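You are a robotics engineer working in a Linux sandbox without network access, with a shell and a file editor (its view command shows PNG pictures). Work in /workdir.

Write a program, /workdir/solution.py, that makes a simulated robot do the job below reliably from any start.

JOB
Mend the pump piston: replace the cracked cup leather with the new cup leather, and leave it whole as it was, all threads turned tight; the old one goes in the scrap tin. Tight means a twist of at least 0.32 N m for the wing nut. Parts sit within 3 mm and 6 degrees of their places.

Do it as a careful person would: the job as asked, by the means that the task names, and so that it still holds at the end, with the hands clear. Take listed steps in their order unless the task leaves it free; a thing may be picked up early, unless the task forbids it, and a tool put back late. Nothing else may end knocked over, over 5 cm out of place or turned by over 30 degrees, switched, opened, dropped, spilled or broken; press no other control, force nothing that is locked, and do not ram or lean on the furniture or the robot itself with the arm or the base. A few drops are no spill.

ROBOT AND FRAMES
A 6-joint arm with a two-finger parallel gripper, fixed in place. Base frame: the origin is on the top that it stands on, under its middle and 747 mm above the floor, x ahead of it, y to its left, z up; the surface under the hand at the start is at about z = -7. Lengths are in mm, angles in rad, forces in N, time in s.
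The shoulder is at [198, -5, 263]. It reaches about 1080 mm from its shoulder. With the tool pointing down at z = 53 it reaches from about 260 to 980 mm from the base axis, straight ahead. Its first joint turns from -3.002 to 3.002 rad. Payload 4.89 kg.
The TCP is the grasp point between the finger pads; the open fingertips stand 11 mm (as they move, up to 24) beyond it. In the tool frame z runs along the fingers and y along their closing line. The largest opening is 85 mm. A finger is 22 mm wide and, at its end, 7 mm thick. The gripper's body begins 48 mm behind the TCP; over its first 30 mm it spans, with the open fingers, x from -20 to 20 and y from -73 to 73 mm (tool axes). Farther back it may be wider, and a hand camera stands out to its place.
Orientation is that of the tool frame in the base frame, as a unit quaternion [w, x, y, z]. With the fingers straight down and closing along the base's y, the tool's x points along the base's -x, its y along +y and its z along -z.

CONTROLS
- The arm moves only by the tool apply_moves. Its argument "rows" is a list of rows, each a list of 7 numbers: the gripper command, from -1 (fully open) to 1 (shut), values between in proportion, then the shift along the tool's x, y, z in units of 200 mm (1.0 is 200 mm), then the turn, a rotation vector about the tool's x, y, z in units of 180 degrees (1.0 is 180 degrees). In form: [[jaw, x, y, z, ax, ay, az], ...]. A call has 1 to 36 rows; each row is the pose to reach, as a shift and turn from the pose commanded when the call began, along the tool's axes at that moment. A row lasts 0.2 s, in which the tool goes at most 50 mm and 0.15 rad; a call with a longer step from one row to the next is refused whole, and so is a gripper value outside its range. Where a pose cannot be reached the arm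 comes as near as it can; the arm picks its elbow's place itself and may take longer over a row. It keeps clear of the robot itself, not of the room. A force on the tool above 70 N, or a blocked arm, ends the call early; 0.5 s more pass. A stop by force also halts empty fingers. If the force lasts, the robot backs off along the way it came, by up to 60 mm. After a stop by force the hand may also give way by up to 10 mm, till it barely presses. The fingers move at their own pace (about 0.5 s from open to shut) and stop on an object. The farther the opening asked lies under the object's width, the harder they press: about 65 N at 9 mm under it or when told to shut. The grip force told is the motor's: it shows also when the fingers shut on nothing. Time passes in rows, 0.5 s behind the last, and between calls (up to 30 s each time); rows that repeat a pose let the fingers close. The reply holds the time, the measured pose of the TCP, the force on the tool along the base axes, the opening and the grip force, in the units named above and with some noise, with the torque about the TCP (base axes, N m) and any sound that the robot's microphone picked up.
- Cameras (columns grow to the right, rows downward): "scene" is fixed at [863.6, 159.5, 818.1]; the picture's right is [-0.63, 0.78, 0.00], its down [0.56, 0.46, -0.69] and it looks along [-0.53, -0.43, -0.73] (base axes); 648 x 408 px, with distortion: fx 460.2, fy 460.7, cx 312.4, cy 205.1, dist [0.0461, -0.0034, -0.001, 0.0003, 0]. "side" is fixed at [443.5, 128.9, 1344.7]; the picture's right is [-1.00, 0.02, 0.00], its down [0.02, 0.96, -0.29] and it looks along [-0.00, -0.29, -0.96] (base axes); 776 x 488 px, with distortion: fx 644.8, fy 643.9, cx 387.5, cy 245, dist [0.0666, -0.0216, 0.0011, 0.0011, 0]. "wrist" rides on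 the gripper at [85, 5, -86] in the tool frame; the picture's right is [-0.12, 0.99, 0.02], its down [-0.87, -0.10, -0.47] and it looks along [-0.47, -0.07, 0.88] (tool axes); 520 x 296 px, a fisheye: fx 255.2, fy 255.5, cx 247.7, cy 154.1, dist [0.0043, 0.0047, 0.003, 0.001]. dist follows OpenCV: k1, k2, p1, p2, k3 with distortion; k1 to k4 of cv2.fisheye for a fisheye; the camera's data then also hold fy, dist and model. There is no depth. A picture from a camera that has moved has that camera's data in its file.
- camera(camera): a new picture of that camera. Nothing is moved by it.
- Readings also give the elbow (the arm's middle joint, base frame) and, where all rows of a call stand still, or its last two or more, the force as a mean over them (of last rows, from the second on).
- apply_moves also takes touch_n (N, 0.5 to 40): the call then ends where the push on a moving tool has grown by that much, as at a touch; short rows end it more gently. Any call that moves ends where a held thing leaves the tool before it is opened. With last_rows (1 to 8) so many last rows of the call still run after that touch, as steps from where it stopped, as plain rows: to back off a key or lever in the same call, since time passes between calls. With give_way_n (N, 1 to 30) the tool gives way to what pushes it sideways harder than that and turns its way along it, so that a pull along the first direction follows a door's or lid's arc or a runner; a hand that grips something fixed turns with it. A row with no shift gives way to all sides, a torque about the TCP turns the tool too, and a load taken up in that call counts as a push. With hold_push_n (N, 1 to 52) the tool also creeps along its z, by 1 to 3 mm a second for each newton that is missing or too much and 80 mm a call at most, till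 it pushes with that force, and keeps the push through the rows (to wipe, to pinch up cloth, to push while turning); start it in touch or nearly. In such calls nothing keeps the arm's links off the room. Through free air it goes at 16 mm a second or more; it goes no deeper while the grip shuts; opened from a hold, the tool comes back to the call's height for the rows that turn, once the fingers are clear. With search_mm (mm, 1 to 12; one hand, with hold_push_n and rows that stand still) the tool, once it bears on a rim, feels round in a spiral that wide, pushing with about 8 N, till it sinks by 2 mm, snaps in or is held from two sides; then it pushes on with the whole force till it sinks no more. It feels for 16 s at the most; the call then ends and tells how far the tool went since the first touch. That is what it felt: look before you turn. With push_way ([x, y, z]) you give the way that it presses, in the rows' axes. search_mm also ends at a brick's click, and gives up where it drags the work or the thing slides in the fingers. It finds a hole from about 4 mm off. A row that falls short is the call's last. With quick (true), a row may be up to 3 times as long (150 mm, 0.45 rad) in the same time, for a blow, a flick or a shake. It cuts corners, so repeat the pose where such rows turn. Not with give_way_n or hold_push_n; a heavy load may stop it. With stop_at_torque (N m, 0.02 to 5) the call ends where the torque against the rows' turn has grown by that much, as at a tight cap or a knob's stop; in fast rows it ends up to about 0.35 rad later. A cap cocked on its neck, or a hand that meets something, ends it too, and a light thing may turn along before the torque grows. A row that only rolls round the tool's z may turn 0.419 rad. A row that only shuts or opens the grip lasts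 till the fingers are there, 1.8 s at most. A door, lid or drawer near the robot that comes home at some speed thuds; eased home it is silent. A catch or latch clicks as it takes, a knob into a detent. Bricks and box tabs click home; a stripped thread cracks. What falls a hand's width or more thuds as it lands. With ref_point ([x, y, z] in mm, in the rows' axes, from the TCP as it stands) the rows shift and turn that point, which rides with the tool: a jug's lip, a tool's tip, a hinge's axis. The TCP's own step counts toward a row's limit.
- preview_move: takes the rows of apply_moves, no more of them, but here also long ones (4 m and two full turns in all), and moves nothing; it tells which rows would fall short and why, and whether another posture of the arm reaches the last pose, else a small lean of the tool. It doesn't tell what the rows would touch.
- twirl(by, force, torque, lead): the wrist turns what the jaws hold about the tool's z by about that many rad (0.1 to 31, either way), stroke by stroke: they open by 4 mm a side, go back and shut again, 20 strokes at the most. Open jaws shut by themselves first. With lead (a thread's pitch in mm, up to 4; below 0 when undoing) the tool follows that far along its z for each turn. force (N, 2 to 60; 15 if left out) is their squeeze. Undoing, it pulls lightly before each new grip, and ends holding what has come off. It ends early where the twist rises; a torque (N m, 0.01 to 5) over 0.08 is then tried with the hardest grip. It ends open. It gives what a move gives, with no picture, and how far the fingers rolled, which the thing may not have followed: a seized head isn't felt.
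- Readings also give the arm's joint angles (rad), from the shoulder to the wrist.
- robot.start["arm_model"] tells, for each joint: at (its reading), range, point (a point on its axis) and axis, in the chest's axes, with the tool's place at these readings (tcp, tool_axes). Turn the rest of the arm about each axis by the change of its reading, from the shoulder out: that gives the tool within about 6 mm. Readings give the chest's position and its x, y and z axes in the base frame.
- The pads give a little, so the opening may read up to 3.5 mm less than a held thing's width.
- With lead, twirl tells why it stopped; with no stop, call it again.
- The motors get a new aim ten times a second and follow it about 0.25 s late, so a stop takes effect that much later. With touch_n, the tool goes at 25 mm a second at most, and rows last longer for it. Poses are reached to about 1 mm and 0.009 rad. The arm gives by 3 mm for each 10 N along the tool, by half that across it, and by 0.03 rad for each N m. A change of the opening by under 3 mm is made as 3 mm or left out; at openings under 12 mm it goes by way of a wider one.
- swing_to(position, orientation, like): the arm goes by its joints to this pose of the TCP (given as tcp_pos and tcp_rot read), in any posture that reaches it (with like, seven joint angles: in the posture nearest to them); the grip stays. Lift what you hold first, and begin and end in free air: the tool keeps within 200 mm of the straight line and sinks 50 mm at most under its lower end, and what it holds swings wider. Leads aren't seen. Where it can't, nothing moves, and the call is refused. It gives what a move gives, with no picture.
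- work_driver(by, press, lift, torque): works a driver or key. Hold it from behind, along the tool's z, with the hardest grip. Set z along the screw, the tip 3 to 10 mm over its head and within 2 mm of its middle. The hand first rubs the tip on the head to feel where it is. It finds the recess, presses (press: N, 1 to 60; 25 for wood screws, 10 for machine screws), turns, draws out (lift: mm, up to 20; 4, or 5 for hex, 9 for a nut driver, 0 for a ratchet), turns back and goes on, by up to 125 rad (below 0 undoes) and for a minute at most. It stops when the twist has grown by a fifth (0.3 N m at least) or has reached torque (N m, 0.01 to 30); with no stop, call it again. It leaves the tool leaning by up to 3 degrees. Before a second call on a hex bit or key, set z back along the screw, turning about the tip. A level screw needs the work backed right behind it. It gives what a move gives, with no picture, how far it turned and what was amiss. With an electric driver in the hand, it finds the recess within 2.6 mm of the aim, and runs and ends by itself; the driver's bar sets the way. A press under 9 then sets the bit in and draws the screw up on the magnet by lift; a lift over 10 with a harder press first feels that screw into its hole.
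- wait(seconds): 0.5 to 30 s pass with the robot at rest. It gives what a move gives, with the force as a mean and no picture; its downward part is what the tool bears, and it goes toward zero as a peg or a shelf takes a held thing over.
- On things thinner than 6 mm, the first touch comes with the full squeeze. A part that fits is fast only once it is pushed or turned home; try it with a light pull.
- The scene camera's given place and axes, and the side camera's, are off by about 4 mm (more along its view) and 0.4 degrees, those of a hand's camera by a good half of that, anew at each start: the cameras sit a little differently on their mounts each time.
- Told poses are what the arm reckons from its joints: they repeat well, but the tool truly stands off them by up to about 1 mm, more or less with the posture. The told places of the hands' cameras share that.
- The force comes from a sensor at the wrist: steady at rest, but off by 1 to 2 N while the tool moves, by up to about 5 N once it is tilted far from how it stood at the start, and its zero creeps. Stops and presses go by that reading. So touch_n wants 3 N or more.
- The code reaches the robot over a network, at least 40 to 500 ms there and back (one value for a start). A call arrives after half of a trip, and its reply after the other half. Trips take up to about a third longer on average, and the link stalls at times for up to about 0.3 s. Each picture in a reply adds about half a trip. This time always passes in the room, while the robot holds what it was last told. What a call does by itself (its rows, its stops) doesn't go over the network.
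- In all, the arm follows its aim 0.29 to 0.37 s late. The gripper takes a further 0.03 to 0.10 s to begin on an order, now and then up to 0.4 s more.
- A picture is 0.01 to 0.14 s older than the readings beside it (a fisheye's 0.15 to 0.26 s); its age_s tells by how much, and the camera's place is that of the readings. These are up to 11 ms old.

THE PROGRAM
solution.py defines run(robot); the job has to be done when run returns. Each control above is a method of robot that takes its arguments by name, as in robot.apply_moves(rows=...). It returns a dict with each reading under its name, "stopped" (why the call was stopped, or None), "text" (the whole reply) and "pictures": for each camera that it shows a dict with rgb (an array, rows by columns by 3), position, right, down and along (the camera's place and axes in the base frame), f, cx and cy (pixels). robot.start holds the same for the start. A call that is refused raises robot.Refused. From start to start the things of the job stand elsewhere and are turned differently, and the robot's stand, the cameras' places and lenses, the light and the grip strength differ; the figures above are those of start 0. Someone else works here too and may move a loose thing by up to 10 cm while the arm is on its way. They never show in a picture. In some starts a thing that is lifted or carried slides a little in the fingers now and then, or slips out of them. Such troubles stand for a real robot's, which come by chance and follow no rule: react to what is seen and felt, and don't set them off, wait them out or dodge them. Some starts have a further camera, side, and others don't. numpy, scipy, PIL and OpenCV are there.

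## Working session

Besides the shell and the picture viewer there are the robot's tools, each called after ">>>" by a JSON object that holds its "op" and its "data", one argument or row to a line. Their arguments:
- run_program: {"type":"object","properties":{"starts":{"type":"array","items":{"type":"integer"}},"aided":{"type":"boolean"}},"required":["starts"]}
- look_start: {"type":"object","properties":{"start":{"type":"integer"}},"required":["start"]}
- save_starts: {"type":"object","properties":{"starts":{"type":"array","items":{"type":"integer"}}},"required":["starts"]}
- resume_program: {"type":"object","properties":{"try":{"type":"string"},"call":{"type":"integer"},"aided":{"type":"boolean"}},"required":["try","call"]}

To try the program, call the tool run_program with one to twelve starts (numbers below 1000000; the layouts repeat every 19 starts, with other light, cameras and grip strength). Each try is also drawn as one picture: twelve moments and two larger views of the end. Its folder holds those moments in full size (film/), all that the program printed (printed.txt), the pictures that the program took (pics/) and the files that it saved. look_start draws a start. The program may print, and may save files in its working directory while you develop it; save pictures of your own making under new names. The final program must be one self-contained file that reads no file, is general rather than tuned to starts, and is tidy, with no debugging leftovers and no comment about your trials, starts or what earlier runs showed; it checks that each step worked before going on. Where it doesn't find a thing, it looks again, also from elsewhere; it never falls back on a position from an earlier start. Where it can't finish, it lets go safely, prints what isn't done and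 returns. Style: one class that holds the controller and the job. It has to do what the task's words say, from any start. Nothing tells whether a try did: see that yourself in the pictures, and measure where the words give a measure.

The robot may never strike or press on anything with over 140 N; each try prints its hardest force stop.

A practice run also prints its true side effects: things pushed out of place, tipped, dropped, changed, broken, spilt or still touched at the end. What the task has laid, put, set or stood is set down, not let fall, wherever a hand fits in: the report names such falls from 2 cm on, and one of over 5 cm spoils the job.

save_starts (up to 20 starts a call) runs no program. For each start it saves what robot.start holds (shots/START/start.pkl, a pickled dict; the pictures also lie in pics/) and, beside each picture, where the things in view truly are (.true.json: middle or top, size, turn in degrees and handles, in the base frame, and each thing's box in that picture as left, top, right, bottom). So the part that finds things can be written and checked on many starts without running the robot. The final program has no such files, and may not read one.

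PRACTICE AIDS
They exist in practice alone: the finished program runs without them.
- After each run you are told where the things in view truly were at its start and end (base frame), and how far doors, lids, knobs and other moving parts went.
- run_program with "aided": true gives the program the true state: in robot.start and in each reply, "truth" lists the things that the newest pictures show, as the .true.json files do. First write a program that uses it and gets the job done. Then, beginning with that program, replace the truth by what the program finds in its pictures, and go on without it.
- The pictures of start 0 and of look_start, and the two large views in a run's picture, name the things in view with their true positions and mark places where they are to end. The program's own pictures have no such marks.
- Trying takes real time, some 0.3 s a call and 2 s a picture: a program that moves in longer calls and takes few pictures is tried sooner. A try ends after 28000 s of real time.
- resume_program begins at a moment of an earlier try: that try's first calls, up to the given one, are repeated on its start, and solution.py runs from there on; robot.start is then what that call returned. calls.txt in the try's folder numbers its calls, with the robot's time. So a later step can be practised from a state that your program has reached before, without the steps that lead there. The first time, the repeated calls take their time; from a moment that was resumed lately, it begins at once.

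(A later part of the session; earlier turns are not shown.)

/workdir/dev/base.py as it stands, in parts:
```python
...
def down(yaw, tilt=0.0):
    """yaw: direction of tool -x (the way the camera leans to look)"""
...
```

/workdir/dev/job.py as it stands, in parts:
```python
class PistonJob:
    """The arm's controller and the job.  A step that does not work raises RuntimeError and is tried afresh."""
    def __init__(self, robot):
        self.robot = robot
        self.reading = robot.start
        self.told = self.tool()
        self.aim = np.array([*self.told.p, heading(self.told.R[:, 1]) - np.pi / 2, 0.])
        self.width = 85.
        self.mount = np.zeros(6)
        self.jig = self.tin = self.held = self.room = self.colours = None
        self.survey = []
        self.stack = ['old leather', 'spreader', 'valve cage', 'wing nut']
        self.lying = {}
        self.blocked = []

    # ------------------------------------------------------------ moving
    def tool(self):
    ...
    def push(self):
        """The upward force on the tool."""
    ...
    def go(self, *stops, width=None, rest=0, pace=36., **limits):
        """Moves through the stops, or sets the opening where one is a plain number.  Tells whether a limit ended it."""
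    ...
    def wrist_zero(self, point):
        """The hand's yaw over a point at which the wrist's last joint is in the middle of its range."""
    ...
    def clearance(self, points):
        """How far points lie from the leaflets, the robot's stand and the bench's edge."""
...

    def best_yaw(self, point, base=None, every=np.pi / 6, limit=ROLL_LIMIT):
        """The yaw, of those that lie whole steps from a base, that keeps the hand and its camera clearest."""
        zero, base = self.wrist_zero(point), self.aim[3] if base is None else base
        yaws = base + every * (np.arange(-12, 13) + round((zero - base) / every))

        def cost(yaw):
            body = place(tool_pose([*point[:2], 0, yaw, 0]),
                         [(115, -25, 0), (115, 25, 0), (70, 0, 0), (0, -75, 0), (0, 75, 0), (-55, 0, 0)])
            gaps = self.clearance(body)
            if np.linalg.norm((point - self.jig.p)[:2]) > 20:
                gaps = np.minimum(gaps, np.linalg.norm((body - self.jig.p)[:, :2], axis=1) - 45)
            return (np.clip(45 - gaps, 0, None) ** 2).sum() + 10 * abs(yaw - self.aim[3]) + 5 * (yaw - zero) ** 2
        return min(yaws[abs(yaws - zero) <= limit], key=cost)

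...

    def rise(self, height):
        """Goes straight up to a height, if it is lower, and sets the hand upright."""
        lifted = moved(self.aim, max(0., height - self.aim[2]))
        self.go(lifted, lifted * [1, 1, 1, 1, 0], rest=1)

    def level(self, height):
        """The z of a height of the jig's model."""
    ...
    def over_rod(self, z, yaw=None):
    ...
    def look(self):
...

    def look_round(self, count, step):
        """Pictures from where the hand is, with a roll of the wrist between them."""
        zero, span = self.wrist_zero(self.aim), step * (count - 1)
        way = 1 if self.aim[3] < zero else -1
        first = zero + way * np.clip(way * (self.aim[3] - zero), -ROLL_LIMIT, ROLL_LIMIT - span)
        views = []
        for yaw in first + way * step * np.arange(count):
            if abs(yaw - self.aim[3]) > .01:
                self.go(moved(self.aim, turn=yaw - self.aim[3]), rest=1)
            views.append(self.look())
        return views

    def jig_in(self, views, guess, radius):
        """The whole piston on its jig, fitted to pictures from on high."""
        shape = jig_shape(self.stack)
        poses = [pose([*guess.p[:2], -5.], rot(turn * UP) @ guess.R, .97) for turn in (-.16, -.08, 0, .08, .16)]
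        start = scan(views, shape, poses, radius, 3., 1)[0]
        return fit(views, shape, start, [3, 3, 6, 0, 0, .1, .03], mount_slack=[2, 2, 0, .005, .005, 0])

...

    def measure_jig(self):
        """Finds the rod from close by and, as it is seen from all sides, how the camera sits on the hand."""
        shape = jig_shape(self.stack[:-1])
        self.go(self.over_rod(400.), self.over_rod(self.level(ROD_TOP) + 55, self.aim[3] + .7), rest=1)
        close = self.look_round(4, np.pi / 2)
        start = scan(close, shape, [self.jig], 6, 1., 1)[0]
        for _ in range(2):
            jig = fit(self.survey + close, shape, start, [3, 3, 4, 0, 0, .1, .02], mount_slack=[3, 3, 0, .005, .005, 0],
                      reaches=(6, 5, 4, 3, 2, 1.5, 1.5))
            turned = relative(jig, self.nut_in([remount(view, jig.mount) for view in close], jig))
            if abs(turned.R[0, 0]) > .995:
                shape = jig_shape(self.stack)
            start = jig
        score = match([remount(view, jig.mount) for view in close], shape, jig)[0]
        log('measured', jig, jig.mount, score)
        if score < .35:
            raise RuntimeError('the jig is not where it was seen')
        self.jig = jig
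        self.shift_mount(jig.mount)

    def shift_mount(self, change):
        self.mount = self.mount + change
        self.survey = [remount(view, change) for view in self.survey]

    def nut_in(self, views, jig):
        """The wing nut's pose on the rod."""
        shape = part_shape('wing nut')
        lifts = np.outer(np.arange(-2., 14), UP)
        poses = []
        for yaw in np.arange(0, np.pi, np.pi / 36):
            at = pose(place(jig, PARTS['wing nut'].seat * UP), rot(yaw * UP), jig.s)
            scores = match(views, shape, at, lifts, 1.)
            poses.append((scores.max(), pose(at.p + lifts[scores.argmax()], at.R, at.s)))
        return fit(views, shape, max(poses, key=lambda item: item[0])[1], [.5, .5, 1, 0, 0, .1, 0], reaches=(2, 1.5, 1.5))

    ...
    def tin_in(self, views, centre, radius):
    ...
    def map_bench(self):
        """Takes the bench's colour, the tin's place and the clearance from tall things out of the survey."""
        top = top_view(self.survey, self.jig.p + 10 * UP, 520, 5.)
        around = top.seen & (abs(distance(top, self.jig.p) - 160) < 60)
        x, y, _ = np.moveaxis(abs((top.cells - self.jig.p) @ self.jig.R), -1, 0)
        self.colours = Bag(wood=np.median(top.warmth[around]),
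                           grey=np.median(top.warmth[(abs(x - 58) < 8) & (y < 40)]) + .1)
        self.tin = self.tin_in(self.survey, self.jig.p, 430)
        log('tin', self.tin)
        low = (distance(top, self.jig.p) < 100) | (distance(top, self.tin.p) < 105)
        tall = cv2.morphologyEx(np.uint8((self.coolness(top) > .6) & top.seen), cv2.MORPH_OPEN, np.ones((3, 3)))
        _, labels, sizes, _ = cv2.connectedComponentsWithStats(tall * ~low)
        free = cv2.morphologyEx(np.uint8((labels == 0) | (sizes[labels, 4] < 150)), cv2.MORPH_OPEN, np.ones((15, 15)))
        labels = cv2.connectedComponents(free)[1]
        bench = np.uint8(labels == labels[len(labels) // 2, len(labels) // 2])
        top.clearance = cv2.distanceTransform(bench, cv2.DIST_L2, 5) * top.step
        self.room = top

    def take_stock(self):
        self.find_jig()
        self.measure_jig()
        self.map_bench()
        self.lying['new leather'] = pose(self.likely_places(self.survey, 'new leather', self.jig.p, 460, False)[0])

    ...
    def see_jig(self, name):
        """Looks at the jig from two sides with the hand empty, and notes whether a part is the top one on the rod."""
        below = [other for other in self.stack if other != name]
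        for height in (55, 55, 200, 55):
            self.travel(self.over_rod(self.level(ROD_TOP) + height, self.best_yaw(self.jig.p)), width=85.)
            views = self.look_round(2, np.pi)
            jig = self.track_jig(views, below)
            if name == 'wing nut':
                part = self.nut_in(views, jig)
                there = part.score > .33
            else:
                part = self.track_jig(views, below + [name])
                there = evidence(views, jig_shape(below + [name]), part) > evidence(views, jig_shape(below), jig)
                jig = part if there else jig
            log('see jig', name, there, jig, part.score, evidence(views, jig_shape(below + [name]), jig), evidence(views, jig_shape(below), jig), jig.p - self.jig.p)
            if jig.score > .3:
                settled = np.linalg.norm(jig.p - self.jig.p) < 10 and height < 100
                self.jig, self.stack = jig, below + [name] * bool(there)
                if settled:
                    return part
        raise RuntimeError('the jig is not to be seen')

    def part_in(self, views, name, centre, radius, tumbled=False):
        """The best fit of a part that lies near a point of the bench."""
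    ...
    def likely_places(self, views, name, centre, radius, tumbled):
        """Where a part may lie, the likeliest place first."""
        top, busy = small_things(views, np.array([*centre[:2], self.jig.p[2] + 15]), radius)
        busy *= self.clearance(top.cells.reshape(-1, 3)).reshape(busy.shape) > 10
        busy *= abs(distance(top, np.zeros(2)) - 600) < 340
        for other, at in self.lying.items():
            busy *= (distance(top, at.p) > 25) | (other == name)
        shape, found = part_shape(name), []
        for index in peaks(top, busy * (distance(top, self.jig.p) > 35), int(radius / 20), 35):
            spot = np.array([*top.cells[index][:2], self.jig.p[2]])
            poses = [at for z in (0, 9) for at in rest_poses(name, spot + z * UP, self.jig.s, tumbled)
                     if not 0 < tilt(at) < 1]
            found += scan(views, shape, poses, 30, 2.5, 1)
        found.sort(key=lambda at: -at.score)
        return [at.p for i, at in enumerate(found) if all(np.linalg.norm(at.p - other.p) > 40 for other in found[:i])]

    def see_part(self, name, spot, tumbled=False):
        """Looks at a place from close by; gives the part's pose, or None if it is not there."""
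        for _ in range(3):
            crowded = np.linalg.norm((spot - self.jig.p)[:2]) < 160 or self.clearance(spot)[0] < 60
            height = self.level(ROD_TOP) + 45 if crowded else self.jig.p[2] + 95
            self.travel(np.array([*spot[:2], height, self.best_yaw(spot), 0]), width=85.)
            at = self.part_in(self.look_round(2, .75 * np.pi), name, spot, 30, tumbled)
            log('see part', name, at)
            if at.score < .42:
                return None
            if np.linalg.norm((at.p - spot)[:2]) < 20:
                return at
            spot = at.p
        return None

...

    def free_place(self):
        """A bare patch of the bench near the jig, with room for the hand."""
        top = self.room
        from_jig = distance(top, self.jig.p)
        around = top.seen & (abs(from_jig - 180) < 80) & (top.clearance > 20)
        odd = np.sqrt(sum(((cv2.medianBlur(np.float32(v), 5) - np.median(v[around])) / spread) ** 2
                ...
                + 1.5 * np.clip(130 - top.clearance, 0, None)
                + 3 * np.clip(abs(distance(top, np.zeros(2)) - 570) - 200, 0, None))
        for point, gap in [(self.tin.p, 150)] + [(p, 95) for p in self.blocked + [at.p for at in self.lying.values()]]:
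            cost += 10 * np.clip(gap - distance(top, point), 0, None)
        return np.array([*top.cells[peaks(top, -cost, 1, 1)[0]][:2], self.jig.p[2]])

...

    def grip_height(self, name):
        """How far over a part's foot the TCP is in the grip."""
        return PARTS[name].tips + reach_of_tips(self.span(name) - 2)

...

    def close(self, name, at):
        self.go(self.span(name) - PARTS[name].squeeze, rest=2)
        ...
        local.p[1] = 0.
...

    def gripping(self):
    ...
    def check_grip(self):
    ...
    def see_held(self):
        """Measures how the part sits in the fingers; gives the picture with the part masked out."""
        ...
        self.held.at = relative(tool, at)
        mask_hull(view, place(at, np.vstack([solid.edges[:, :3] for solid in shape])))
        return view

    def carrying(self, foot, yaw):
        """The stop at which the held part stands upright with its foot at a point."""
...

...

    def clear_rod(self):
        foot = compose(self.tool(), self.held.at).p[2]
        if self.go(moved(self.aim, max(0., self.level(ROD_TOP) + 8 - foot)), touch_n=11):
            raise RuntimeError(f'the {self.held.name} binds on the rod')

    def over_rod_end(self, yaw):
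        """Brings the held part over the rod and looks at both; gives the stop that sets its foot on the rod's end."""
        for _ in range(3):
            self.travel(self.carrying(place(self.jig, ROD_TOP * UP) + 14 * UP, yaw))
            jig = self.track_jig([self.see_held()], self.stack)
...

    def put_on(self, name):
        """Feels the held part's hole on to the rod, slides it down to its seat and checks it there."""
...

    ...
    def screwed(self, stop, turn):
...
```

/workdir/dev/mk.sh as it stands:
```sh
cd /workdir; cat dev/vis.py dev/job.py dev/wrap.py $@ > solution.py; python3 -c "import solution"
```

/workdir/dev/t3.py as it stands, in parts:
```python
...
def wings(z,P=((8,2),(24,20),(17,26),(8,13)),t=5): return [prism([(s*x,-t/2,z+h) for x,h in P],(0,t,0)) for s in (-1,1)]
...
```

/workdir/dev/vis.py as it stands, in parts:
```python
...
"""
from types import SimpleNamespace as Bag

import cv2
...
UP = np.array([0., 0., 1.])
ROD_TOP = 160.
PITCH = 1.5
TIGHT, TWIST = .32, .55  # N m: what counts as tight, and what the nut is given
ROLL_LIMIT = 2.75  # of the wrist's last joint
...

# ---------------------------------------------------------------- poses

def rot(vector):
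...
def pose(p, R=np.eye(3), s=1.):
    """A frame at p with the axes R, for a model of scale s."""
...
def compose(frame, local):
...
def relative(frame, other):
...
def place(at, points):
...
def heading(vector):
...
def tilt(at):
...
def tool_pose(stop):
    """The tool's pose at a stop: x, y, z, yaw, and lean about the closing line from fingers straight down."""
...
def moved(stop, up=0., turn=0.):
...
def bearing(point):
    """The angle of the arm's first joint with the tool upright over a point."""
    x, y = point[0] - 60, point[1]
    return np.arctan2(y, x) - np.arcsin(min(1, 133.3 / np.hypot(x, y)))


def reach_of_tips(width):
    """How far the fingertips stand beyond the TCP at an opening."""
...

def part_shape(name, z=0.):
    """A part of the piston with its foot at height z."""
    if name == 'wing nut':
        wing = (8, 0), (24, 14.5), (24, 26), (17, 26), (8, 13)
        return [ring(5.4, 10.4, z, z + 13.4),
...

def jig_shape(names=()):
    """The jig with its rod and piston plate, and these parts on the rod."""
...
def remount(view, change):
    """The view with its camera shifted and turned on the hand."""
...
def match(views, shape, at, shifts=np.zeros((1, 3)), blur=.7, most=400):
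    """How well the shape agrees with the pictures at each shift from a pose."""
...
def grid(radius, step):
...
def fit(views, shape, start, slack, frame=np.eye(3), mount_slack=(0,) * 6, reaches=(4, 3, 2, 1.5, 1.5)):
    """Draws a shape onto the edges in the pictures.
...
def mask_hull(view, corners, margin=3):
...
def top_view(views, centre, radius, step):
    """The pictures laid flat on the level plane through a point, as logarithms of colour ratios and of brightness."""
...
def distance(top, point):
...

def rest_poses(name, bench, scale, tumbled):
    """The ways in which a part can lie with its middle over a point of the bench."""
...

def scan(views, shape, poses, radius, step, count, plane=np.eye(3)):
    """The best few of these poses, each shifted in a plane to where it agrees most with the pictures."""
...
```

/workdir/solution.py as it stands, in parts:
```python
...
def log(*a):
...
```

```bash
cd /workdir && cp dev/job.py dev/job_v1.py && cp dev/vis.py dev/vis_v1.py && python3 - <<'E'
import re
v=open('dev/vis.py').read()
def rep(s,a,b):
    assert s.count(a)==1,(s.count(a),a)
    return s.replace(a,b)
a=v.index("TIGHT, TWIST ="); b=v.index("# ---------------------------------------------------------------- poses")
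v=v[:a]+'''HUB_TOP = 13.8  # over the wing nut's foot
TIGHT, TWIST = .32, .6  # N m: what counts as tight, and what the nut is given
HOLD_DOWN = 50.  # the push on the nut that keeps the loose jig from turning with it
GIVE, SWAY = .43, .1  # mm that the arm yields for each newton of a downward push: upward, and away from its base
ROLL_LIMIT = 2.75  # of the wrist's last joint
SWING_LIMIT = 1.72  # of the first joint near the bench; beyond it the upper arm meets the robot's stand
LEANS = -.5, 1.3  # how far the hand can lean near the bench, camera down and camera up
# Sizes at scale 1.  seat: height of the part's foot over the bench when it is on the rod; tips: height of the
# fingertips over its foot in the grip; waist: height of the middle of its widest stretch; squeeze: how far the
# opening asked lies under its width; either_way: whether it may end upside down.
PARTS = {
    'old leather': Bag(seat=89., radius=28., height=16., tips=5., waist=8., squeeze=11., soft=True, either_way=True),
    'new leather': Bag(seat=89., radius=28., height=16., tips=5., waist=8., squeeze=11., soft=True, either_way=False),
    'spreader': Bag(seat=92.5, radius=23.5, height=25., tips=15., waist=12.5, squeeze=10., soft=False, either_way=True),
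    'valve cage': Bag(seat=118.5, radius=19., height=30., tips=7., waist=15., squeeze=10., soft=False, either_way=True),
    'wing nut': Bag(seat=148.5, radius=24., height=26., tips=8., waist=20., squeeze=12., soft=False, either_way=False),
}
NUT = 'wing nut'
# Points on the outside of the fingers, the gripper's body, its camera and the wrist, in the tool's frame.
HAND = np.array([(i * x, j * y, z) for i in (-1, 1) for j in (-1, 1) for x, y, z in (
    (11, 42, 5), (16, 60, -25), (20, 73, -48), (20, 25, -48), (38, 15, -85), (42, 25, -150), (45, 45, -230),
    (60, 60, -330))] + [(x, y, -80) for x in (70, 112) for y in (-25, 30)], float)


'''+v[b:]
v=rep(v,'''def reach_of_tips(width):''','''def screwed(stop, turn):
    """The stop after a turn that follows the rod's thread."""
    return moved(stop, turn * PITCH / (2 * np.pi), turn)


def pressed(stop, force):
    """What to aim at so that the tool stays at a stop and pushes down with a force."""
    return stop - force * np.array([SWAY * np.cos(bearing(stop)), SWAY * np.sin(bearing(stop)), GIVE, 0, 0])


def reach_of_tips(width):''')
v=rep(v,'''def jig_shape(names=()):''','''def part_points(name, at):
    return place(at, np.vstack([solid.edges[:, :3] for solid in part_shape(name)]))


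def turned_over(name, at):
    """The pose of a part that fills the same room the other way up."""
    return pose(place(at, PARTS[name].height * UP), at.R @ rot([np.pi, 0, 0]), at.s)


def jig_shape(names=()):''')
v=rep(v,"if name == 'wing nut':\n        wing","if name == NUT:\n        wing")
a=v.index("def rest_poses("); b=v.index("def scan(")
v=v[:a]+'''def warmth_at(views, point):
    top = top_view(views, point, 20, 2.)
    return np.median(top.warmth[abs(distance(top, point) - 13) < 5])


def rest_poses(name, bench, scale, tumbled):
    """The ways in which a part can lie with its middle over a point of the bench."""
    part = PARTS[name]
    if name == NUT:
        ways = [(0, 0, 12, np.pi)] + [(np.pi / 2, .31, 16, 2 * np.pi), (np.pi / 2, -.31, 16, 2 * np.pi),
                                      (2.1, 0, 16, 2 * np.pi), (np.pi, 0, 12, np.pi)] * tumbled
    elif part.soft:
        ways = [(0, 0, 1, 0), (.26, 0, 8, 2 * np.pi)] + [(1.48, 0, 16, 2 * np.pi), (np.pi, 0, 1, 0)] * tumbled
    else:
        ways = [(0, 0, 1, 0)] + [(np.pi / 2, 0, 10, np.pi)] * tumbled
    poses = []
    for tipped, rolled, count, span in ways:
        for yaw in np.linspace(0, span, count, endpoint=False):
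            at = pose(bench, rot(yaw * UP) @ rot([tipped, 0, 0]) @ rot(rolled * UP), scale)
            at.p += bench - [*place(at, part.height / 2 * UP)[:2], part_points(name, at)[:, 2].min()]
            poses.append(at)
    return poses


'''+v[b:]
v=rep(v,"from types import SimpleNamespace as Bag\n","from functools import lru_cache\nfrom types import SimpleNamespace as Bag\n")
v=rep(v,"def part_shape(name, z=0.):","@lru_cache(None)\ndef part_shape(name, z=0.):")
open('dev/vis.py','w').write(v)

j=open('dev/job.py').read()
def between(s,a,b,new):
    i=s.index(a); k=s.index(b,i) if b else len(s)
    return s[:i]+new+s[k:]
j=between(j,"    def best_yaw(","    def rise(",'''    def crowding(self, stop):
        """Grows as the hand at a stop comes near the tall things, the jig or the end of the arm's reach."""
        points = place(tool_pose(stop), HAND)
        gaps = np.where(points[:, 2] < 290, self.clearance(points), np.inf)
        if np.linalg.norm(stop[:2] - self.jig.p[:2]) > 20:
            from_rod = np.linalg.norm((points - self.jig.p)[:, :2], axis=1)
            gaps = np.minimum(gaps, 1.5 * np.maximum(from_rod - 35, points[:, 2] - self.level(ROD_TOP) - 15))
        gaps = np.minimum(gaps, 900 - np.linalg.norm(points[:, :2], axis=1))
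        return (np.clip(45 - gaps, 0, None) ** 2).sum()

    def yaws(self, point, base, every, limit=ROLL_LIMIT):
        """The yaws that lie whole steps from a base and within the wrist's range over a point."""
        zero = self.wrist_zero(point)
        yaws = base + every * (np.arange(-12, 13) + round((zero - base) / every))
        return yaws[abs(yaws - zero) <= limit]

    def awkwardness(self, stop):
        return self.crowding(stop) + 10 * abs(stop[3] - self.aim[3]) + 5 * (stop[3] - self.wrist_zero(stop)) ** 2

    def best_yaw(self, point, base=None, every=np.pi / 6, lean=0.):
        """The yaw that keeps the hand and its camera clearest just over a point of the bench."""
        yaws = self.yaws(point, self.aim[3] if base is None else base, every, ROLL_LIMIT if lean < .6 else 1.6)
        return min(yaws, key=lambda yaw: self.awkwardness(np.array([*point[:2], self.jig.p[2] + 30, yaw, lean])))

    def travel(self, goal, width=None):
        """Goes up, across and down to a stop, over the top of the jig where the way leads near it."""
        way = np.linspace(self.aim[:2], goal[:2], 20)
        height, upright = max(self.aim[2], goal[2]), np.ones(5)
        if np.linalg.norm(way[-1] - way[0]) > 25 or np.linalg.norm((goal - self.aim)[3:]) > .4:
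            near_jig = np.linalg.norm(way - self.jig.p[:2], axis=1).min() < 165
            tight = near_jig or self.clearance(way).min() < 110
            height = max(height, self.level(ROD_TOP) + 55 if tight else self.jig.p[2] + 90)
            upright[4] = 0.
        first, last = moved(self.aim, height - self.aim[2]), moved(goal, height - goal[2])
        across = [first * upright, last * upright] if first[4] or last[4] else []
        self.go(first, *across, last, goal, width=width, rest=1)

''')
j=between(j,"    def look_round(","    def jig_in(",'''    def look_round(self, count, step):
        """Pictures from where the hand is, with a roll of the wrist between them."""
        zero, span = self.wrist_zero(self.aim), step * (count - 1)
        way = 1 if self.aim[3] < zero else -1
        first = zero + way * np.clip(way * (self.aim[3] - zero), -ROLL_LIMIT, ROLL_LIMIT - span)
        views = []
        for yaw in first + way * step * np.arange(count):
            if abs(yaw - self.aim[3]) > .01:
                self.go(moved(self.aim, turn=yaw - self.aim[3]), rest=1)
            views.append(self.see_held() if self.held else self.look())
        return views

    def look_down_on(self, point, z):
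        self.travel(np.array([*point[:2], z, self.best_yaw(point), 0]), width=None if self.held else 85.)
        return self.look_round(4, np.pi / 2)

''')
j=between(j,"    def measure_jig(","    def shift_mount(",'''    def measure_jig(self):
        """Finds the rod from close by and, as it is seen from all sides, how the camera sits on the hand."""
        def refit(names, start, mount):
            views = [remount(view, mount) for view in self.survey + close]
            start = scan(views[-4:], jig_shape(names), [start], 6, 1., 1)[0]
            at = fit(views, jig_shape(names), start, [3, 3, 4, 0, 0, .1, .02], mount_slack=[3, 3, 0, .005, .005, 0],
                     reaches=(4, 3, 2, 2, 1.5, 1.5))
            at.mount += mount
            return at

        self.go(self.over_rod(400.), self.over_rod(self.level(ROD_TOP) + 55, self.aim[3] + .7), rest=1)
        close = self.look_round(4, np.pi / 2)
        jig = max((refit(self.stack[:-1], self.jig, np.r_[shift, 0, 0, 0]) for shift in grid(3.5, 3.5)),
                  key=lambda at: at.score)
        nut = relative(jig, self.nut_in([remount(view, jig.mount) for view in close], jig))
        jig = refit(self.stack if abs(nut.R[0, 0]) > .995 else self.stack[:-1], jig, jig.mount)
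        score = match([remount(view, jig.mount) for view in close], jig_shape(self.stack[:-1]), jig)[0]
        log('measured', jig, jig.mount, score)
        if score < .33:
            raise RuntimeError('the jig is not where it was seen')
        self.jig = jig
        self.shift_mount(jig.mount)

''')
j=rep(j,'''        self.colours = Bag(wood=np.median(top.warmth[around]),
                           grey=np.median(top.warmth[(abs(x - 58) < 8) & (y < 40)]) + .1)
''','''        wood, green = np.median(top.warmth[around]), np.median(top.warmth[(abs(x - 58) < 8) & (y < 40)])
        self.colours = Bag(wood=wood, grey=green + .1, worn=wood - .14)
''')
j=rep(j,'''                self.jig, self.stack = jig, below + [name] * bool(there)
''','''                self.jig, self.stack = jig, below + [name] * bool(there)
                if self.stack == ['old leather']:
                    self.colours.worn = warmth_at(views, place(jig, (PARTS['old leather'].seat + 6) * UP))
''')
j=between(j,"    def see_part(","    def free_place(",'''    def see_part(self, name, spot, tumbled):
        """Looks at a place from close by; gives the part's pose, or None if it is not there."""
        for _ in range(3):
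            crowded = np.linalg.norm((spot - self.jig.p)[:2]) < 160 or self.clearance(spot)[0] < 60
            height = self.level(ROD_TOP) + 45 if crowded else self.jig.p[2] + 95
            self.travel(np.array([*spot[:2], height, self.best_yaw(spot), 0]), width=85.)
            views = self.look_round(2, .75 * np.pi)
            at = self.part_in(views, name, spot, 30, tumbled)
            middle = place(at, PARTS[name].height / 2 * UP)
            worn = warmth_at(views, middle) < self.colours.worn + .12
            log('see part', name, at, worn)
            if at.score < .42 or PARTS[name].soft and worn != (name == 'old leather'):
                return None
            if np.linalg.norm((middle - spot)[:2]) < 20:
                return at
            spot = middle
        return None

    def find_part(self, name):
        """Looks where a part was last seen, then round there from on high, then over the whole bench."""
        last = self.lying.get(name)
        at = last and self.see_part(name, last.p, name in self.fallen)
        for centre, height, radius in (((last or self.jig).p, 260, 220), (self.jig.p, 400, 480)):
            if at is None:
                for spot in self.likely_places(self.look_down_on(centre, height), name, centre, radius, True)[:3]:
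                    at = at or self.see_part(name, spot, True)
        if at is None:
            raise RuntimeError(f'the {name} was not found')
        self.lying[name] = at
        return at

    def see_tin(self):
        """Looks at the tin from right over it, and over the whole bench if it is not where it was."""
        for _ in range(5):
            self.travel(np.array([*self.tin.p[:2], 300, self.tin_yaw(), 0]))
            tin = self.tin_in([self.see_held() if self.held else self.look()], self.tin.p, 130)
            log('tin', tin)
            settled = tin.score > .5 and np.linalg.norm((tin.p - self.tin.p)[:2]) < 20
            self.tin = tin if tin.score > .5 else self.tin_in(self.look_down_on(self.jig.p, 400), self.jig.p, 430)
            if settled:
                return
        raise RuntimeError('the scrap tin was not found')

    def tin_yaw(self):
        return self.best_yaw(self.tin.p, heading(self.tin.R[:, 1]), np.pi)

''')
j=rep(j,'''            poses = [at for z in (0, 9) for at in rest_poses(name, spot + z * UP, self.jig.s, tumbled)
                     if not 0 < tilt(at) < 1]
            found += scan(views, shape, poses, 30, 2.5, 1)
        found.sort(key=lambda at: -at.score)
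        return [at.p for i, at in enumerate(found) if all(np.linalg.norm(at.p - other.p) > 40 for other in found[:i])]
''','''            poses = [at for z in (0, 9) for at in rest_poses(name, spot + z * UP, self.jig.s, tumbled)
                     if not .01 < tilt(at) < 1]
            found += scan(views, shape, poses, 30, 2.5, 1)
        spots = [place(at, PARTS[name].height / 2 * UP) for at in sorted(found, key=lambda at: -at.score)]
        return [spot for i, spot in enumerate(spots) if all(np.linalg.norm(spot - other) > 40 for other in spots[:i])]
''')
j=rep(j,'''                + 3 * np.clip(abs(distance(top, np.zeros(2)) - 570) - 200, 0, None))
''','''                + 3 * np.clip(abs(distance(top, np.zeros(2)) - 570) - 200, 0, None)
                + 5000 * np.clip(abs(bearing(top.cells.T).T) - SWING_LIMIT, 0, None))
''')
j=rep(j,"        self.blocked = []\n","        self.fallen = set()\n        self.blocked = []\n")
j=between(j,"    def grip_height(","    def close(",'''    def grips(self, name, at):
        """The ways to take a part as it lies, each with its stop and the lean that would then set the part upright."""
        part, tip = PARTS[name], reach_of_tips(self.span(name) - 2)
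        floor = part_points(name, at)[:, 2].min() + 1.5
        if name == NUT:
            yaws = self.yaws(at.p, heading(at.R[:, 0]) + np.pi / 2, np.pi)
        elif np.sin(tilt(at)) > .09:
            yaws = self.yaws(at.p, heading(at.R[:, 2]), np.pi)
        else:
            yaws = self.yaws(at.p, self.aim[3], np.pi / 6)
        if tilt(at) < .09:
            at = pose(at.p, rot(heading(at.R[:, 0]) * UP), at.s)
        for yaw in yaws:
            tipped = np.arctan2(at.R[:, 2] @ [np.cos(yaw), np.sin(yaw), 0], at.R[2, 2])
            tipped -= 2 * np.pi * (tipped > 2.8)
            if abs(tipped) < -LEANS[0]:
                stop = np.array([*(at.p + (part.tips + tip) * at.R[:, 2]), yaw, tipped * (abs(tipped) > .03)])
                yield Bag(at=at, stop=stop, righting=0.)
            for lean in (LEANS[0], 0., -LEANS[0]):
                axes = tool_pose([0, 0, 0, yaw, lean]).R
                point = place(at, part.waist * UP) - axes @ [-4 * np.sign(lean), 0, tip - 10]
                lowest = point[2] - tip * np.cos(lean) - 11 * abs(np.sin(lean))
                point -= axes[:, 2] * max(0., floor - lowest) / np.cos(lean)
                if abs(lean - tipped) > .2:
                    yield Bag(at=at, stop=np.array([*point, yaw, lean]), righting=lean - tipped)

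    def best_grip(self, name, at):
        def cost(way):
            left = abs(way.righting - np.clip(way.righting, *LEANS))
            return self.awkwardness(way.stop) + 2500 * bool(way.righting) + 500 * abs(way.righting) + 6000 * left

        ways = list(self.grips(name, at))
        if PARTS[name].either_way:
            ways += self.grips(name, turned_over(name, at))
        return min(ways, key=cost)

    def grip(self, name, at, goal):
        """Comes down round a part along the fingers' line and closes on it."""
        axes = tool_pose(goal).R
        rear = ((goal[:3] - part_points(name, at)) @ axes[:, 2]).max() + reach_of_tips(self.span(name))
        self.travel(goal - np.r_[axes[:, 2] * (rear + 4), 0, 0], width=self.span(name) + 18)
        if self.go(goal, touch_n=8, rest=1) and np.linalg.norm((self.aim - goal)[:3]) > 3:
            raise RuntimeError(f'the fingers met something over the {name}')
        self.close(name, at)

    def grip_on_rod(self, name, at, yaw):
        self.travel(self.over_rod(self.aim[2], yaw))
        self.go(rest=2)
        zero = self.push()
        self.grip(name, at, self.over_rod(at.p[2] + PARTS[name].tips + reach_of_tips(self.span(name) - 2), yaw))
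        self.held.zero = zero

''')
j=rep(j,"mask_hull(view, place(at, np.vstack([solid.edges[:, :3] for solid in shape])))","mask_hull(view, part_points(self.held.name, at))")
j=between(j,"    def carrying(","    def clear_rod(",'''    def righting(self):
        """The lean of the hand that sets the held part upright, or as nearly so as the hand can lean."""
        axis = self.held.at.R[:, 2]
        lean = (np.arctan2(axis[0], -axis[2]) + 2) % (2 * np.pi) - 2
        return np.clip(lean, *LEANS) if abs(lean) > .03 else 0.

    def carrying(self, foot, yaw):
        """The stop at which the held part, set upright, has its foot at a point."""
        name = self.held.name
        stop = np.array([0, 0, 0, yaw, self.righting()])
        at = compose(tool_pose(stop), self.held.at)
        stop[:3] = foot - [*at.p[:2], part_points(name, at)[:, 2].min()]
        return stop

    def release(self, extra=14.):
        name, at = self.held.name, compose(self.tool(), self.held.at)
        self.go(self.span(name) + extra, rest=1)
        self.held = None
        return at

    def set_down(self, spot, yaw, extra=14.):
        """Lowers the held part till it stands, and lets go unless it met something well over the spot."""
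        name = self.held.name
        self.travel(self.carrying(spot + 45 * UP, yaw))
        self.see_held()
        goal = self.carrying(spot, yaw)
        room = place(tool_pose(goal), HAND)[:, 2].min() - spot[2] - 4
        touched = self.go(moved(goal, 40), moved(goal, -min(room, 10)), touch_n=4)
        log('set down', name, touched, self.aim[2] - goal[2], room, goal[4])
        if self.aim[2] - goal[2] > 3.5 + 8 * abs(goal[4]) if touched else room > 10:
            self.rise(goal[2] + 50)
            return False
        self.lying[name] = self.release(extra)
        self.rise(spot[2] + 90)
        return True

    def park(self):
        """Stands the held part on a free place of the bench."""
        for _ in range(4):
            spot = self.free_place()
            self.blocked.append(spot)
            if self.set_down(spot, self.best_yaw(spot, lean=self.righting())):
                self.blocked.pop()
                return
        raise RuntimeError(f'there is no free place for the {self.held.name}')

    def pick_up(self, name):
        """Takes a part up from the bench; one that has fallen over or lies awkwardly is stood on a free place first."""
        for _ in range(5):
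            way = self.best_grip(name, self.find_part(name))
            log('grip', name, way.stop, way.righting, self.crowding(way.stop))
            self.grip(name, way.at, way.stop)
            self.go(self.aim - np.r_[45 * self.told.R[:, 2], 0, 0], pace=20)
            self.check_grip()
            if not way.righting:
                return
            self.fallen.add(name)
            self.park()
        raise RuntimeError(f'the {name} could not be stood up')

    # ------------------------------------------------------------ the rod

''')
j=between(j,"    def clear_rod(","    def over_rod_end(",'''    def clear_rod(self):
        """Draws the held part up off the rod."""
        foot = compose(self.tool(), self.held.at).p[2]
        if self.go(moved(self.aim, max(0., self.level(ROD_TOP) + 14 - foot)), touch_n=11):
            raise RuntimeError(f'the {self.held.name} binds on the rod')
        self.check_grip()
        self.stack.remove(self.held.name)

''')
j=between(j,"    def put_on(",None,'''    def put_on(self):
        """Feels the held part's hole on to the rod, slides it down to its seat and lets go."""
        name, yaw = self.held.name, self.best_yaw(self.jig.p)
        for radius in (0., 0., .9, 1.8):
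            aimed = self.over_rod_end(yaw)
            self.go(moved(aimed, 12), pace=6)
            for angle in np.linspace(0, 2 * np.pi, 1 + int(6 * radius), endpoint=False):
                goal = aimed + np.r_[rot((yaw + angle) * UP) @ [radius, 0, 0], 0, 0]
                seat = moved(goal, self.level(PARTS[name].seat) - self.level(ROD_TOP))
                self.go(moved(self.aim, goal[2] + 4 - self.aim[2]), moved(goal, 4), pace=6, rest=1)
                self.go(moved(goal, -8), pace=2, touch_n=4)
                for force in (6, 9, 12):
                    if seat[2] + 4 < self.aim[2] < goal[2] - 3.5:
                        self.go(moved(seat, -6), touch_n=force)
                log('slid', name, radius, angle, self.aim[2] - goal[2], self.aim[2] - seat[2])
                if self.aim[2] < seat[2] + 4:
                    self.release()
                    return
        raise RuntimeError(f'the {name} does not go on to the rod')

    # ------------------------------------------------------------ the wing nut

    def see_nut(self):
        nut = self.see_jig(NUT)
        if NUT not in self.stack:
            raise RuntimeError('the wing nut is not on the rod')
        return nut

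    def nut_yaw(self, axis, highest):
        """The greatest yaw, up to so far from the middle of the wrist's range, that lays the tool's x along an axis."""
        top = self.wrist_zero(self.jig.p) + highest
        return top - (top - heading(axis)) % np.pi

    def bear_on_nut(self, nut, highest):
        """Sets the fingertips on the nut's hub, shuts them on its wings and holds the jig down through them.

        Where the hub is felt also tells how high the camera sits on the hand.
        """
        hub = nut.p[2] + HUB_TOP * self.jig.s
        goal = self.over_rod(hub + reach_of_tips(13.), self.nut_yaw(nut.R[:, 0], highest))
        self.travel(moved(goal, 25), width=13.)
        touched = self.go(moved(goal, 8), touch_n=5) or self.go(moved(goal, -10), pace=2, touch_n=4)
        self.go(rest=2)
        error = self.tool().p[2] - goal[2]
        log('felt', touched, error)
        if not touched or abs(error) > 8:
            raise RuntimeError("the wing nut's hub was not felt where it was seen")
        self.jig.p[2] += error
        self.shift_mount(np.array([0, 0, -error, 0, 0, 0]))
        self.go(0., rest=2)
        if not 3.5 < self.reading['gripper_width'] < 9:
            raise RuntimeError('the wings are not between the fingers')
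        self.go(pressed(self.aim, HOLD_DOWN), pace=4, rest=2)

    def leave_nut(self):
        self.go(14., self.aim, pressed(self.aim, -HOLD_DOWN), pace=4)
        self.rise(self.level(ROD_TOP) + 55)

    def loosen(self, _):
        """Turns the nut back, with the jig held down, till it runs freely."""
        self.bear_on_nut(self.see_nut(), 1.)
        zero, free = self.twist(), 0
        for _ in range(10):
            self.go(screwed(self.aim, .04), screwed(self.aim, .08), rest=2)
            free = free + 1 if zero - self.twist() < .16 else 0
            if free == 3:
                break
        self.leave_nut()
        if not free:
            raise RuntimeError('the wing nut does not come loose')

    def regrip(self, stop, turn):
        """Lets go of the wings' ends at a stop and takes them again after a turn."""
        self.go(stop, self.span(NUT) + 12, moved(stop, turn=turn), moved(stop, turn=turn), self.width)
        self.check_grip()

    def nut_holds(self):
        """Pulls lightly at the held nut, and tells whether its thread keeps it on the rod."""
        start = self.aim
        self.go(moved(start, 2.5), rest=3)
        pull = self.held.zero - self.push()
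        log('pull', pull, start[2])
        if pull > 2.8:
            self.go(start)
        return pull > 2.8

    def unscrew(self, nut):
        """Turns the loose nut off by the ends of its wings."""
        self.grip_on_rod(NUT, nut, self.nut_yaw(nut.R[:, 1], .5))
        end = self.wrist_zero(self.jig.p) + ROLL_LIMIT - .1
        for _ in range(26):
            if self.go(screwed(self.aim, end - self.aim[3]), stop_at_torque=.3):
                raise RuntimeError('the wing nut binds')
            if compose(self.tool(), self.held.at).p[2] > self.level(ROD_TOP) - 5 and not self.nut_holds():
                self.clear_rod()
                return
            self.regrip(self.aim, -np.pi)
        raise RuntimeError('the wing nut does not come off')

    def start_nut(self):
        """Sets the held nut on the rod's end, turns it till its thread has taken and lets go."""
        first = self.wrist_zero(self.jig.p) + ROLL_LIMIT - .1
        for _ in range(5):
            goal = self.over_rod_end(first)
            self.go(moved(goal, 12), moved(goal, 4), pace=6, rest=3)
            self.held.zero = self.push()
            touched = self.go(moved(goal, -8), pace=2, touch_n=3)
            log('nut touch', touched, self.aim[2] - goal[2])
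            foot = place(self.jig, ROD_TOP * UP) + (self.aim[2] - goal[2] - 1.5) * UP
            turns = np.linspace(0, -2 * ROLL_LIMIT + .2, 42)
            if self.go(*[self.carrying(foot + a * PITCH / (2 * np.pi) * UP, first + a) for a in turns],
                       stop_at_torque=.25):
                self.go(*[self.carrying(foot, yaw) for yaw in np.linspace(self.aim[3], first, 42)])
                continue
            self.go(moved(self.aim, 1.5))
            if self.nut_holds():
                self.release()
                return
        raise RuntimeError("the wing nut's thread does not take")

    def run_down(self, nut, way):
        """Turns the nut this far down the rod under a light push; tells whether it ran freely."""
        self.grip_on_rod(NUT, nut, self.nut_yaw(nut.R[:, 1], ROLL_LIMIT))
        end, left = self.wrist_zero(self.jig.p) - .5, 2 * np.pi * way / PITCH
        while True:
            here, turn = self.aim, min(left, max(self.aim[3] - end, 0.))
            strokes = [screwed(pressed(here, 14), -a) for a in np.linspace(0, turn, 2 + int(turn / .2))]
            bound = self.go(*strokes, stop_at_torque=.15)
            left -= turn
            if bound or left < .1:
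                break
            self.regrip(screwed(here, -turn), np.pi)
        if not bound:
            self.go(screwed(here, -turn))
        self.release()
        return not bound

    def wrench(self, nut):
        """Turns the nut on, with the jig held down, as far as the wrist goes; tells whether it is tight then."""
        self.bear_on_nut(nut, ROLL_LIMIT)
        end = self.wrist_zero(self.jig.p) - ROLL_LIMIT + .2
        zero, twist, best, stalled = self.twist(), 0., 0., 0.
        while twist < TWIST and stalled < .2 and self.aim[3] > end:
            step = np.clip((TWIST - twist) / 2.5, .04, .22)
            self.go(screwed(self.aim, -step / 2), screwed(self.aim, -step), rest=2)
            twist = self.twist() - zero
            if twist > best + .03 or best < .2:
                best, stalled = twist, 0.
            else:
                stalled += step
        self.leave_nut()
        log('tight', twist, best, stalled)
        if stalled >= .2 and best < TIGHT + .12:
            raise RuntimeError('the jig turns with the wing nut')
        return twist >= TWIST or stalled >= .2

    def tighten(self, _):
        """Runs the nut down on to the cage and turns it tight; one that binds high up is started afresh."""
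        free, tight = True, False
        for _ in range(9):
            nut = self.see_nut()
            gap = nut.p[2] - self.level(PARTS[NUT].seat)
            log('gap', gap)
            if gap < 2.5 and tight:
                return
            if gap < 2.5:
                tight = self.wrench(nut)
            elif free:
                free = self.run_down(nut, gap - 1.)
            else:
                self.unscrew(nut)
                self.start_nut()
                free = True
        raise RuntimeError('the wing nut does not come tight')

    # ------------------------------------------------------------ the job

    def take_off(self, name):
        """Takes the top part off the rod, or up from where it fell, and puts it aside or in the tin."""
        seen = self.see_jig(name)
        if name not in self.stack:
            self.pick_up(name)
        elif name == NUT:
            self.unscrew(seen)
        else:
            seat = pose(place(self.jig, PARTS[name].seat * UP), self.jig.R, self.jig.s)
            self.grip_on_rod(name, seat, self.best_yaw(self.jig.p))
            self.clear_rod()
        if name == 'old leather':
            self.scrap()
        else:
            self.park()

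    def scrap(self):
        """Sets the held leather down in the middle of the tin, and checks that the tin is round it."""
        name = self.held.name
        self.see_tin()
        if not self.set_down(np.array([*self.tin.p[:2], self.jig.p[2] + 6]), self.tin_yaw(), extra=8.):
            raise RuntimeError('the leather met something over the tin')
        self.see_tin()
        if np.linalg.norm((self.tin.p - self.lying[name].p)[:2]) > 40:
            raise RuntimeError('the leather is not in the tin')

    def refit(self, name):
        """Fetches a part and puts it on the rod, unless it is there."""
        if name not in self.stack:
            self.pick_up(name)
            if name == NUT:
                self.start_nut()
            else:
                self.put_on()
            self.see_jig(name)
        if name not in self.stack:
            raise RuntimeError(f'the {name} is not on the rod')

    def let_go(self):
        """Empties the hand safely and lifts it clear."""
        self.go(rest=2)
        if self.held and self.gripping():
            foot = compose(self.tool(), self.held.at).p
            if np.linalg.norm((foot - self.jig.p)[:2]) < 5 and foot[2] < self.level(ROD_TOP) - 2:
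                self.go(moved(self.aim, -80), pace=3, touch_n=5)
                self.release()
            else:
                self.park()
        else:
            if self.held:
                self.fallen.add(self.held.name)
                self.lying[self.held.name] = pose([*self.aim[:2], self.jig.p[2]])
            self.held = None
            self.go(min(85., max(self.width, self.reading['gripper_width'] + 8)))
        self.rise(ROD_TOP + 55)

    def attempt(self, step, name):
        """Does a step, afresh after each trouble; gives the last trouble, or None once the step has worked."""
        trouble = None
        for _ in range(6):
            try:
                if trouble:
                    self.let_go()
                    if name:
                        self.see_jig(name)
                step(name)
                return None
            except (RuntimeError, self.robot.Refused) as error:
                trouble = str(error) or 'a call was refused'
                log('TROUBLE', trouble, name)
        return trouble

    def run(self, first=0):
        steps = [('find the things', self.take_stock, None), ('loosen the wing nut', self.loosen, NUT)]
        steps += [(f'take the {name} off', self.take_off, name) for name in (NUT, 'valve cage', 'spreader')]
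        steps += [('put the old leather in the scrap tin', self.take_off, 'old leather')]
        steps += [(f'put the {name} on', self.refit, name) for name in ('new leather', 'spreader', 'valve cage', NUT)]
        steps += [('tighten the wing nut', self.tighten, NUT)]
        steps = steps[first:]
        while steps:
            log('STEP', 11 - len(steps), steps[0][0])
            trouble = self.attempt(*steps[0][1:])
            if trouble:
                print(f'Stopped: {trouble}. Not done: ' + '; '.join(step[0] for step in steps) + '.')
                break
            steps.pop(0)
        self.attempt(self.stand_clear, None)

    def stand_clear(self, _):
        self.let_go()
        self.rise(320.)


def run(robot):
    PistonJob(robot).run()
''')
j=rep(j,"def take_stock(self):","def take_stock(self, _):")
j=j.replace("'wing nut']","NUT]").replace("== 'wing nut'","== NUT").replace("part_shape('wing nut')","part_shape(NUT)")
open('dev/job.py','w').write(j)
v=open('dev/vis.py').read()
v=rep(v,"np.arcsin(min(1, 133.3 / np.hypot(x, y)))","np.arcsin(133.3 / np.maximum(np.hypot(x, y), 133.3))")
open('dev/vis.py','w').write(v)
E
sh dev/mk.sh && awk 'length>120' solution.py | head -20 | cut -c1-80
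```

```text
        return fit(views, shape, max(poses, key=lambda item: item[0])[1], [.5, .
            log('see jig', name, there, jig, part.score, evidence(views, jig_sha
        return max((fit(views, shape, at, slack) for at in scan(views, shape, ro
        odd = cv2.dilate(np.where(top.seen, np.minimum(odd, 3), 1.5), cv2.getStr
        return '<%s y%.1f t%.1f%s%s>' % (_f(v.p), np.degrees(heading(v.R[:, 0]))
    return '' if not t else '%s %s z%s y%s t%s' % (n, _f([int(x) for x in t['cen
        st['survey'] = [Bag(**{**vars(v), 'slopes': {}, 'rgb': v.rgb.astype(np.u
                _S.pics.append(dict(tag=str(_S.n), n=_S.n, cam=kw['camera'], pic
                                    mount=j.mount.copy(), jig=copy.deepcopy(j.ji
                _S.lines.append('   %d t%.0f %s r%d p%s y%.1f j%.2f F%s T%s w%.1
```

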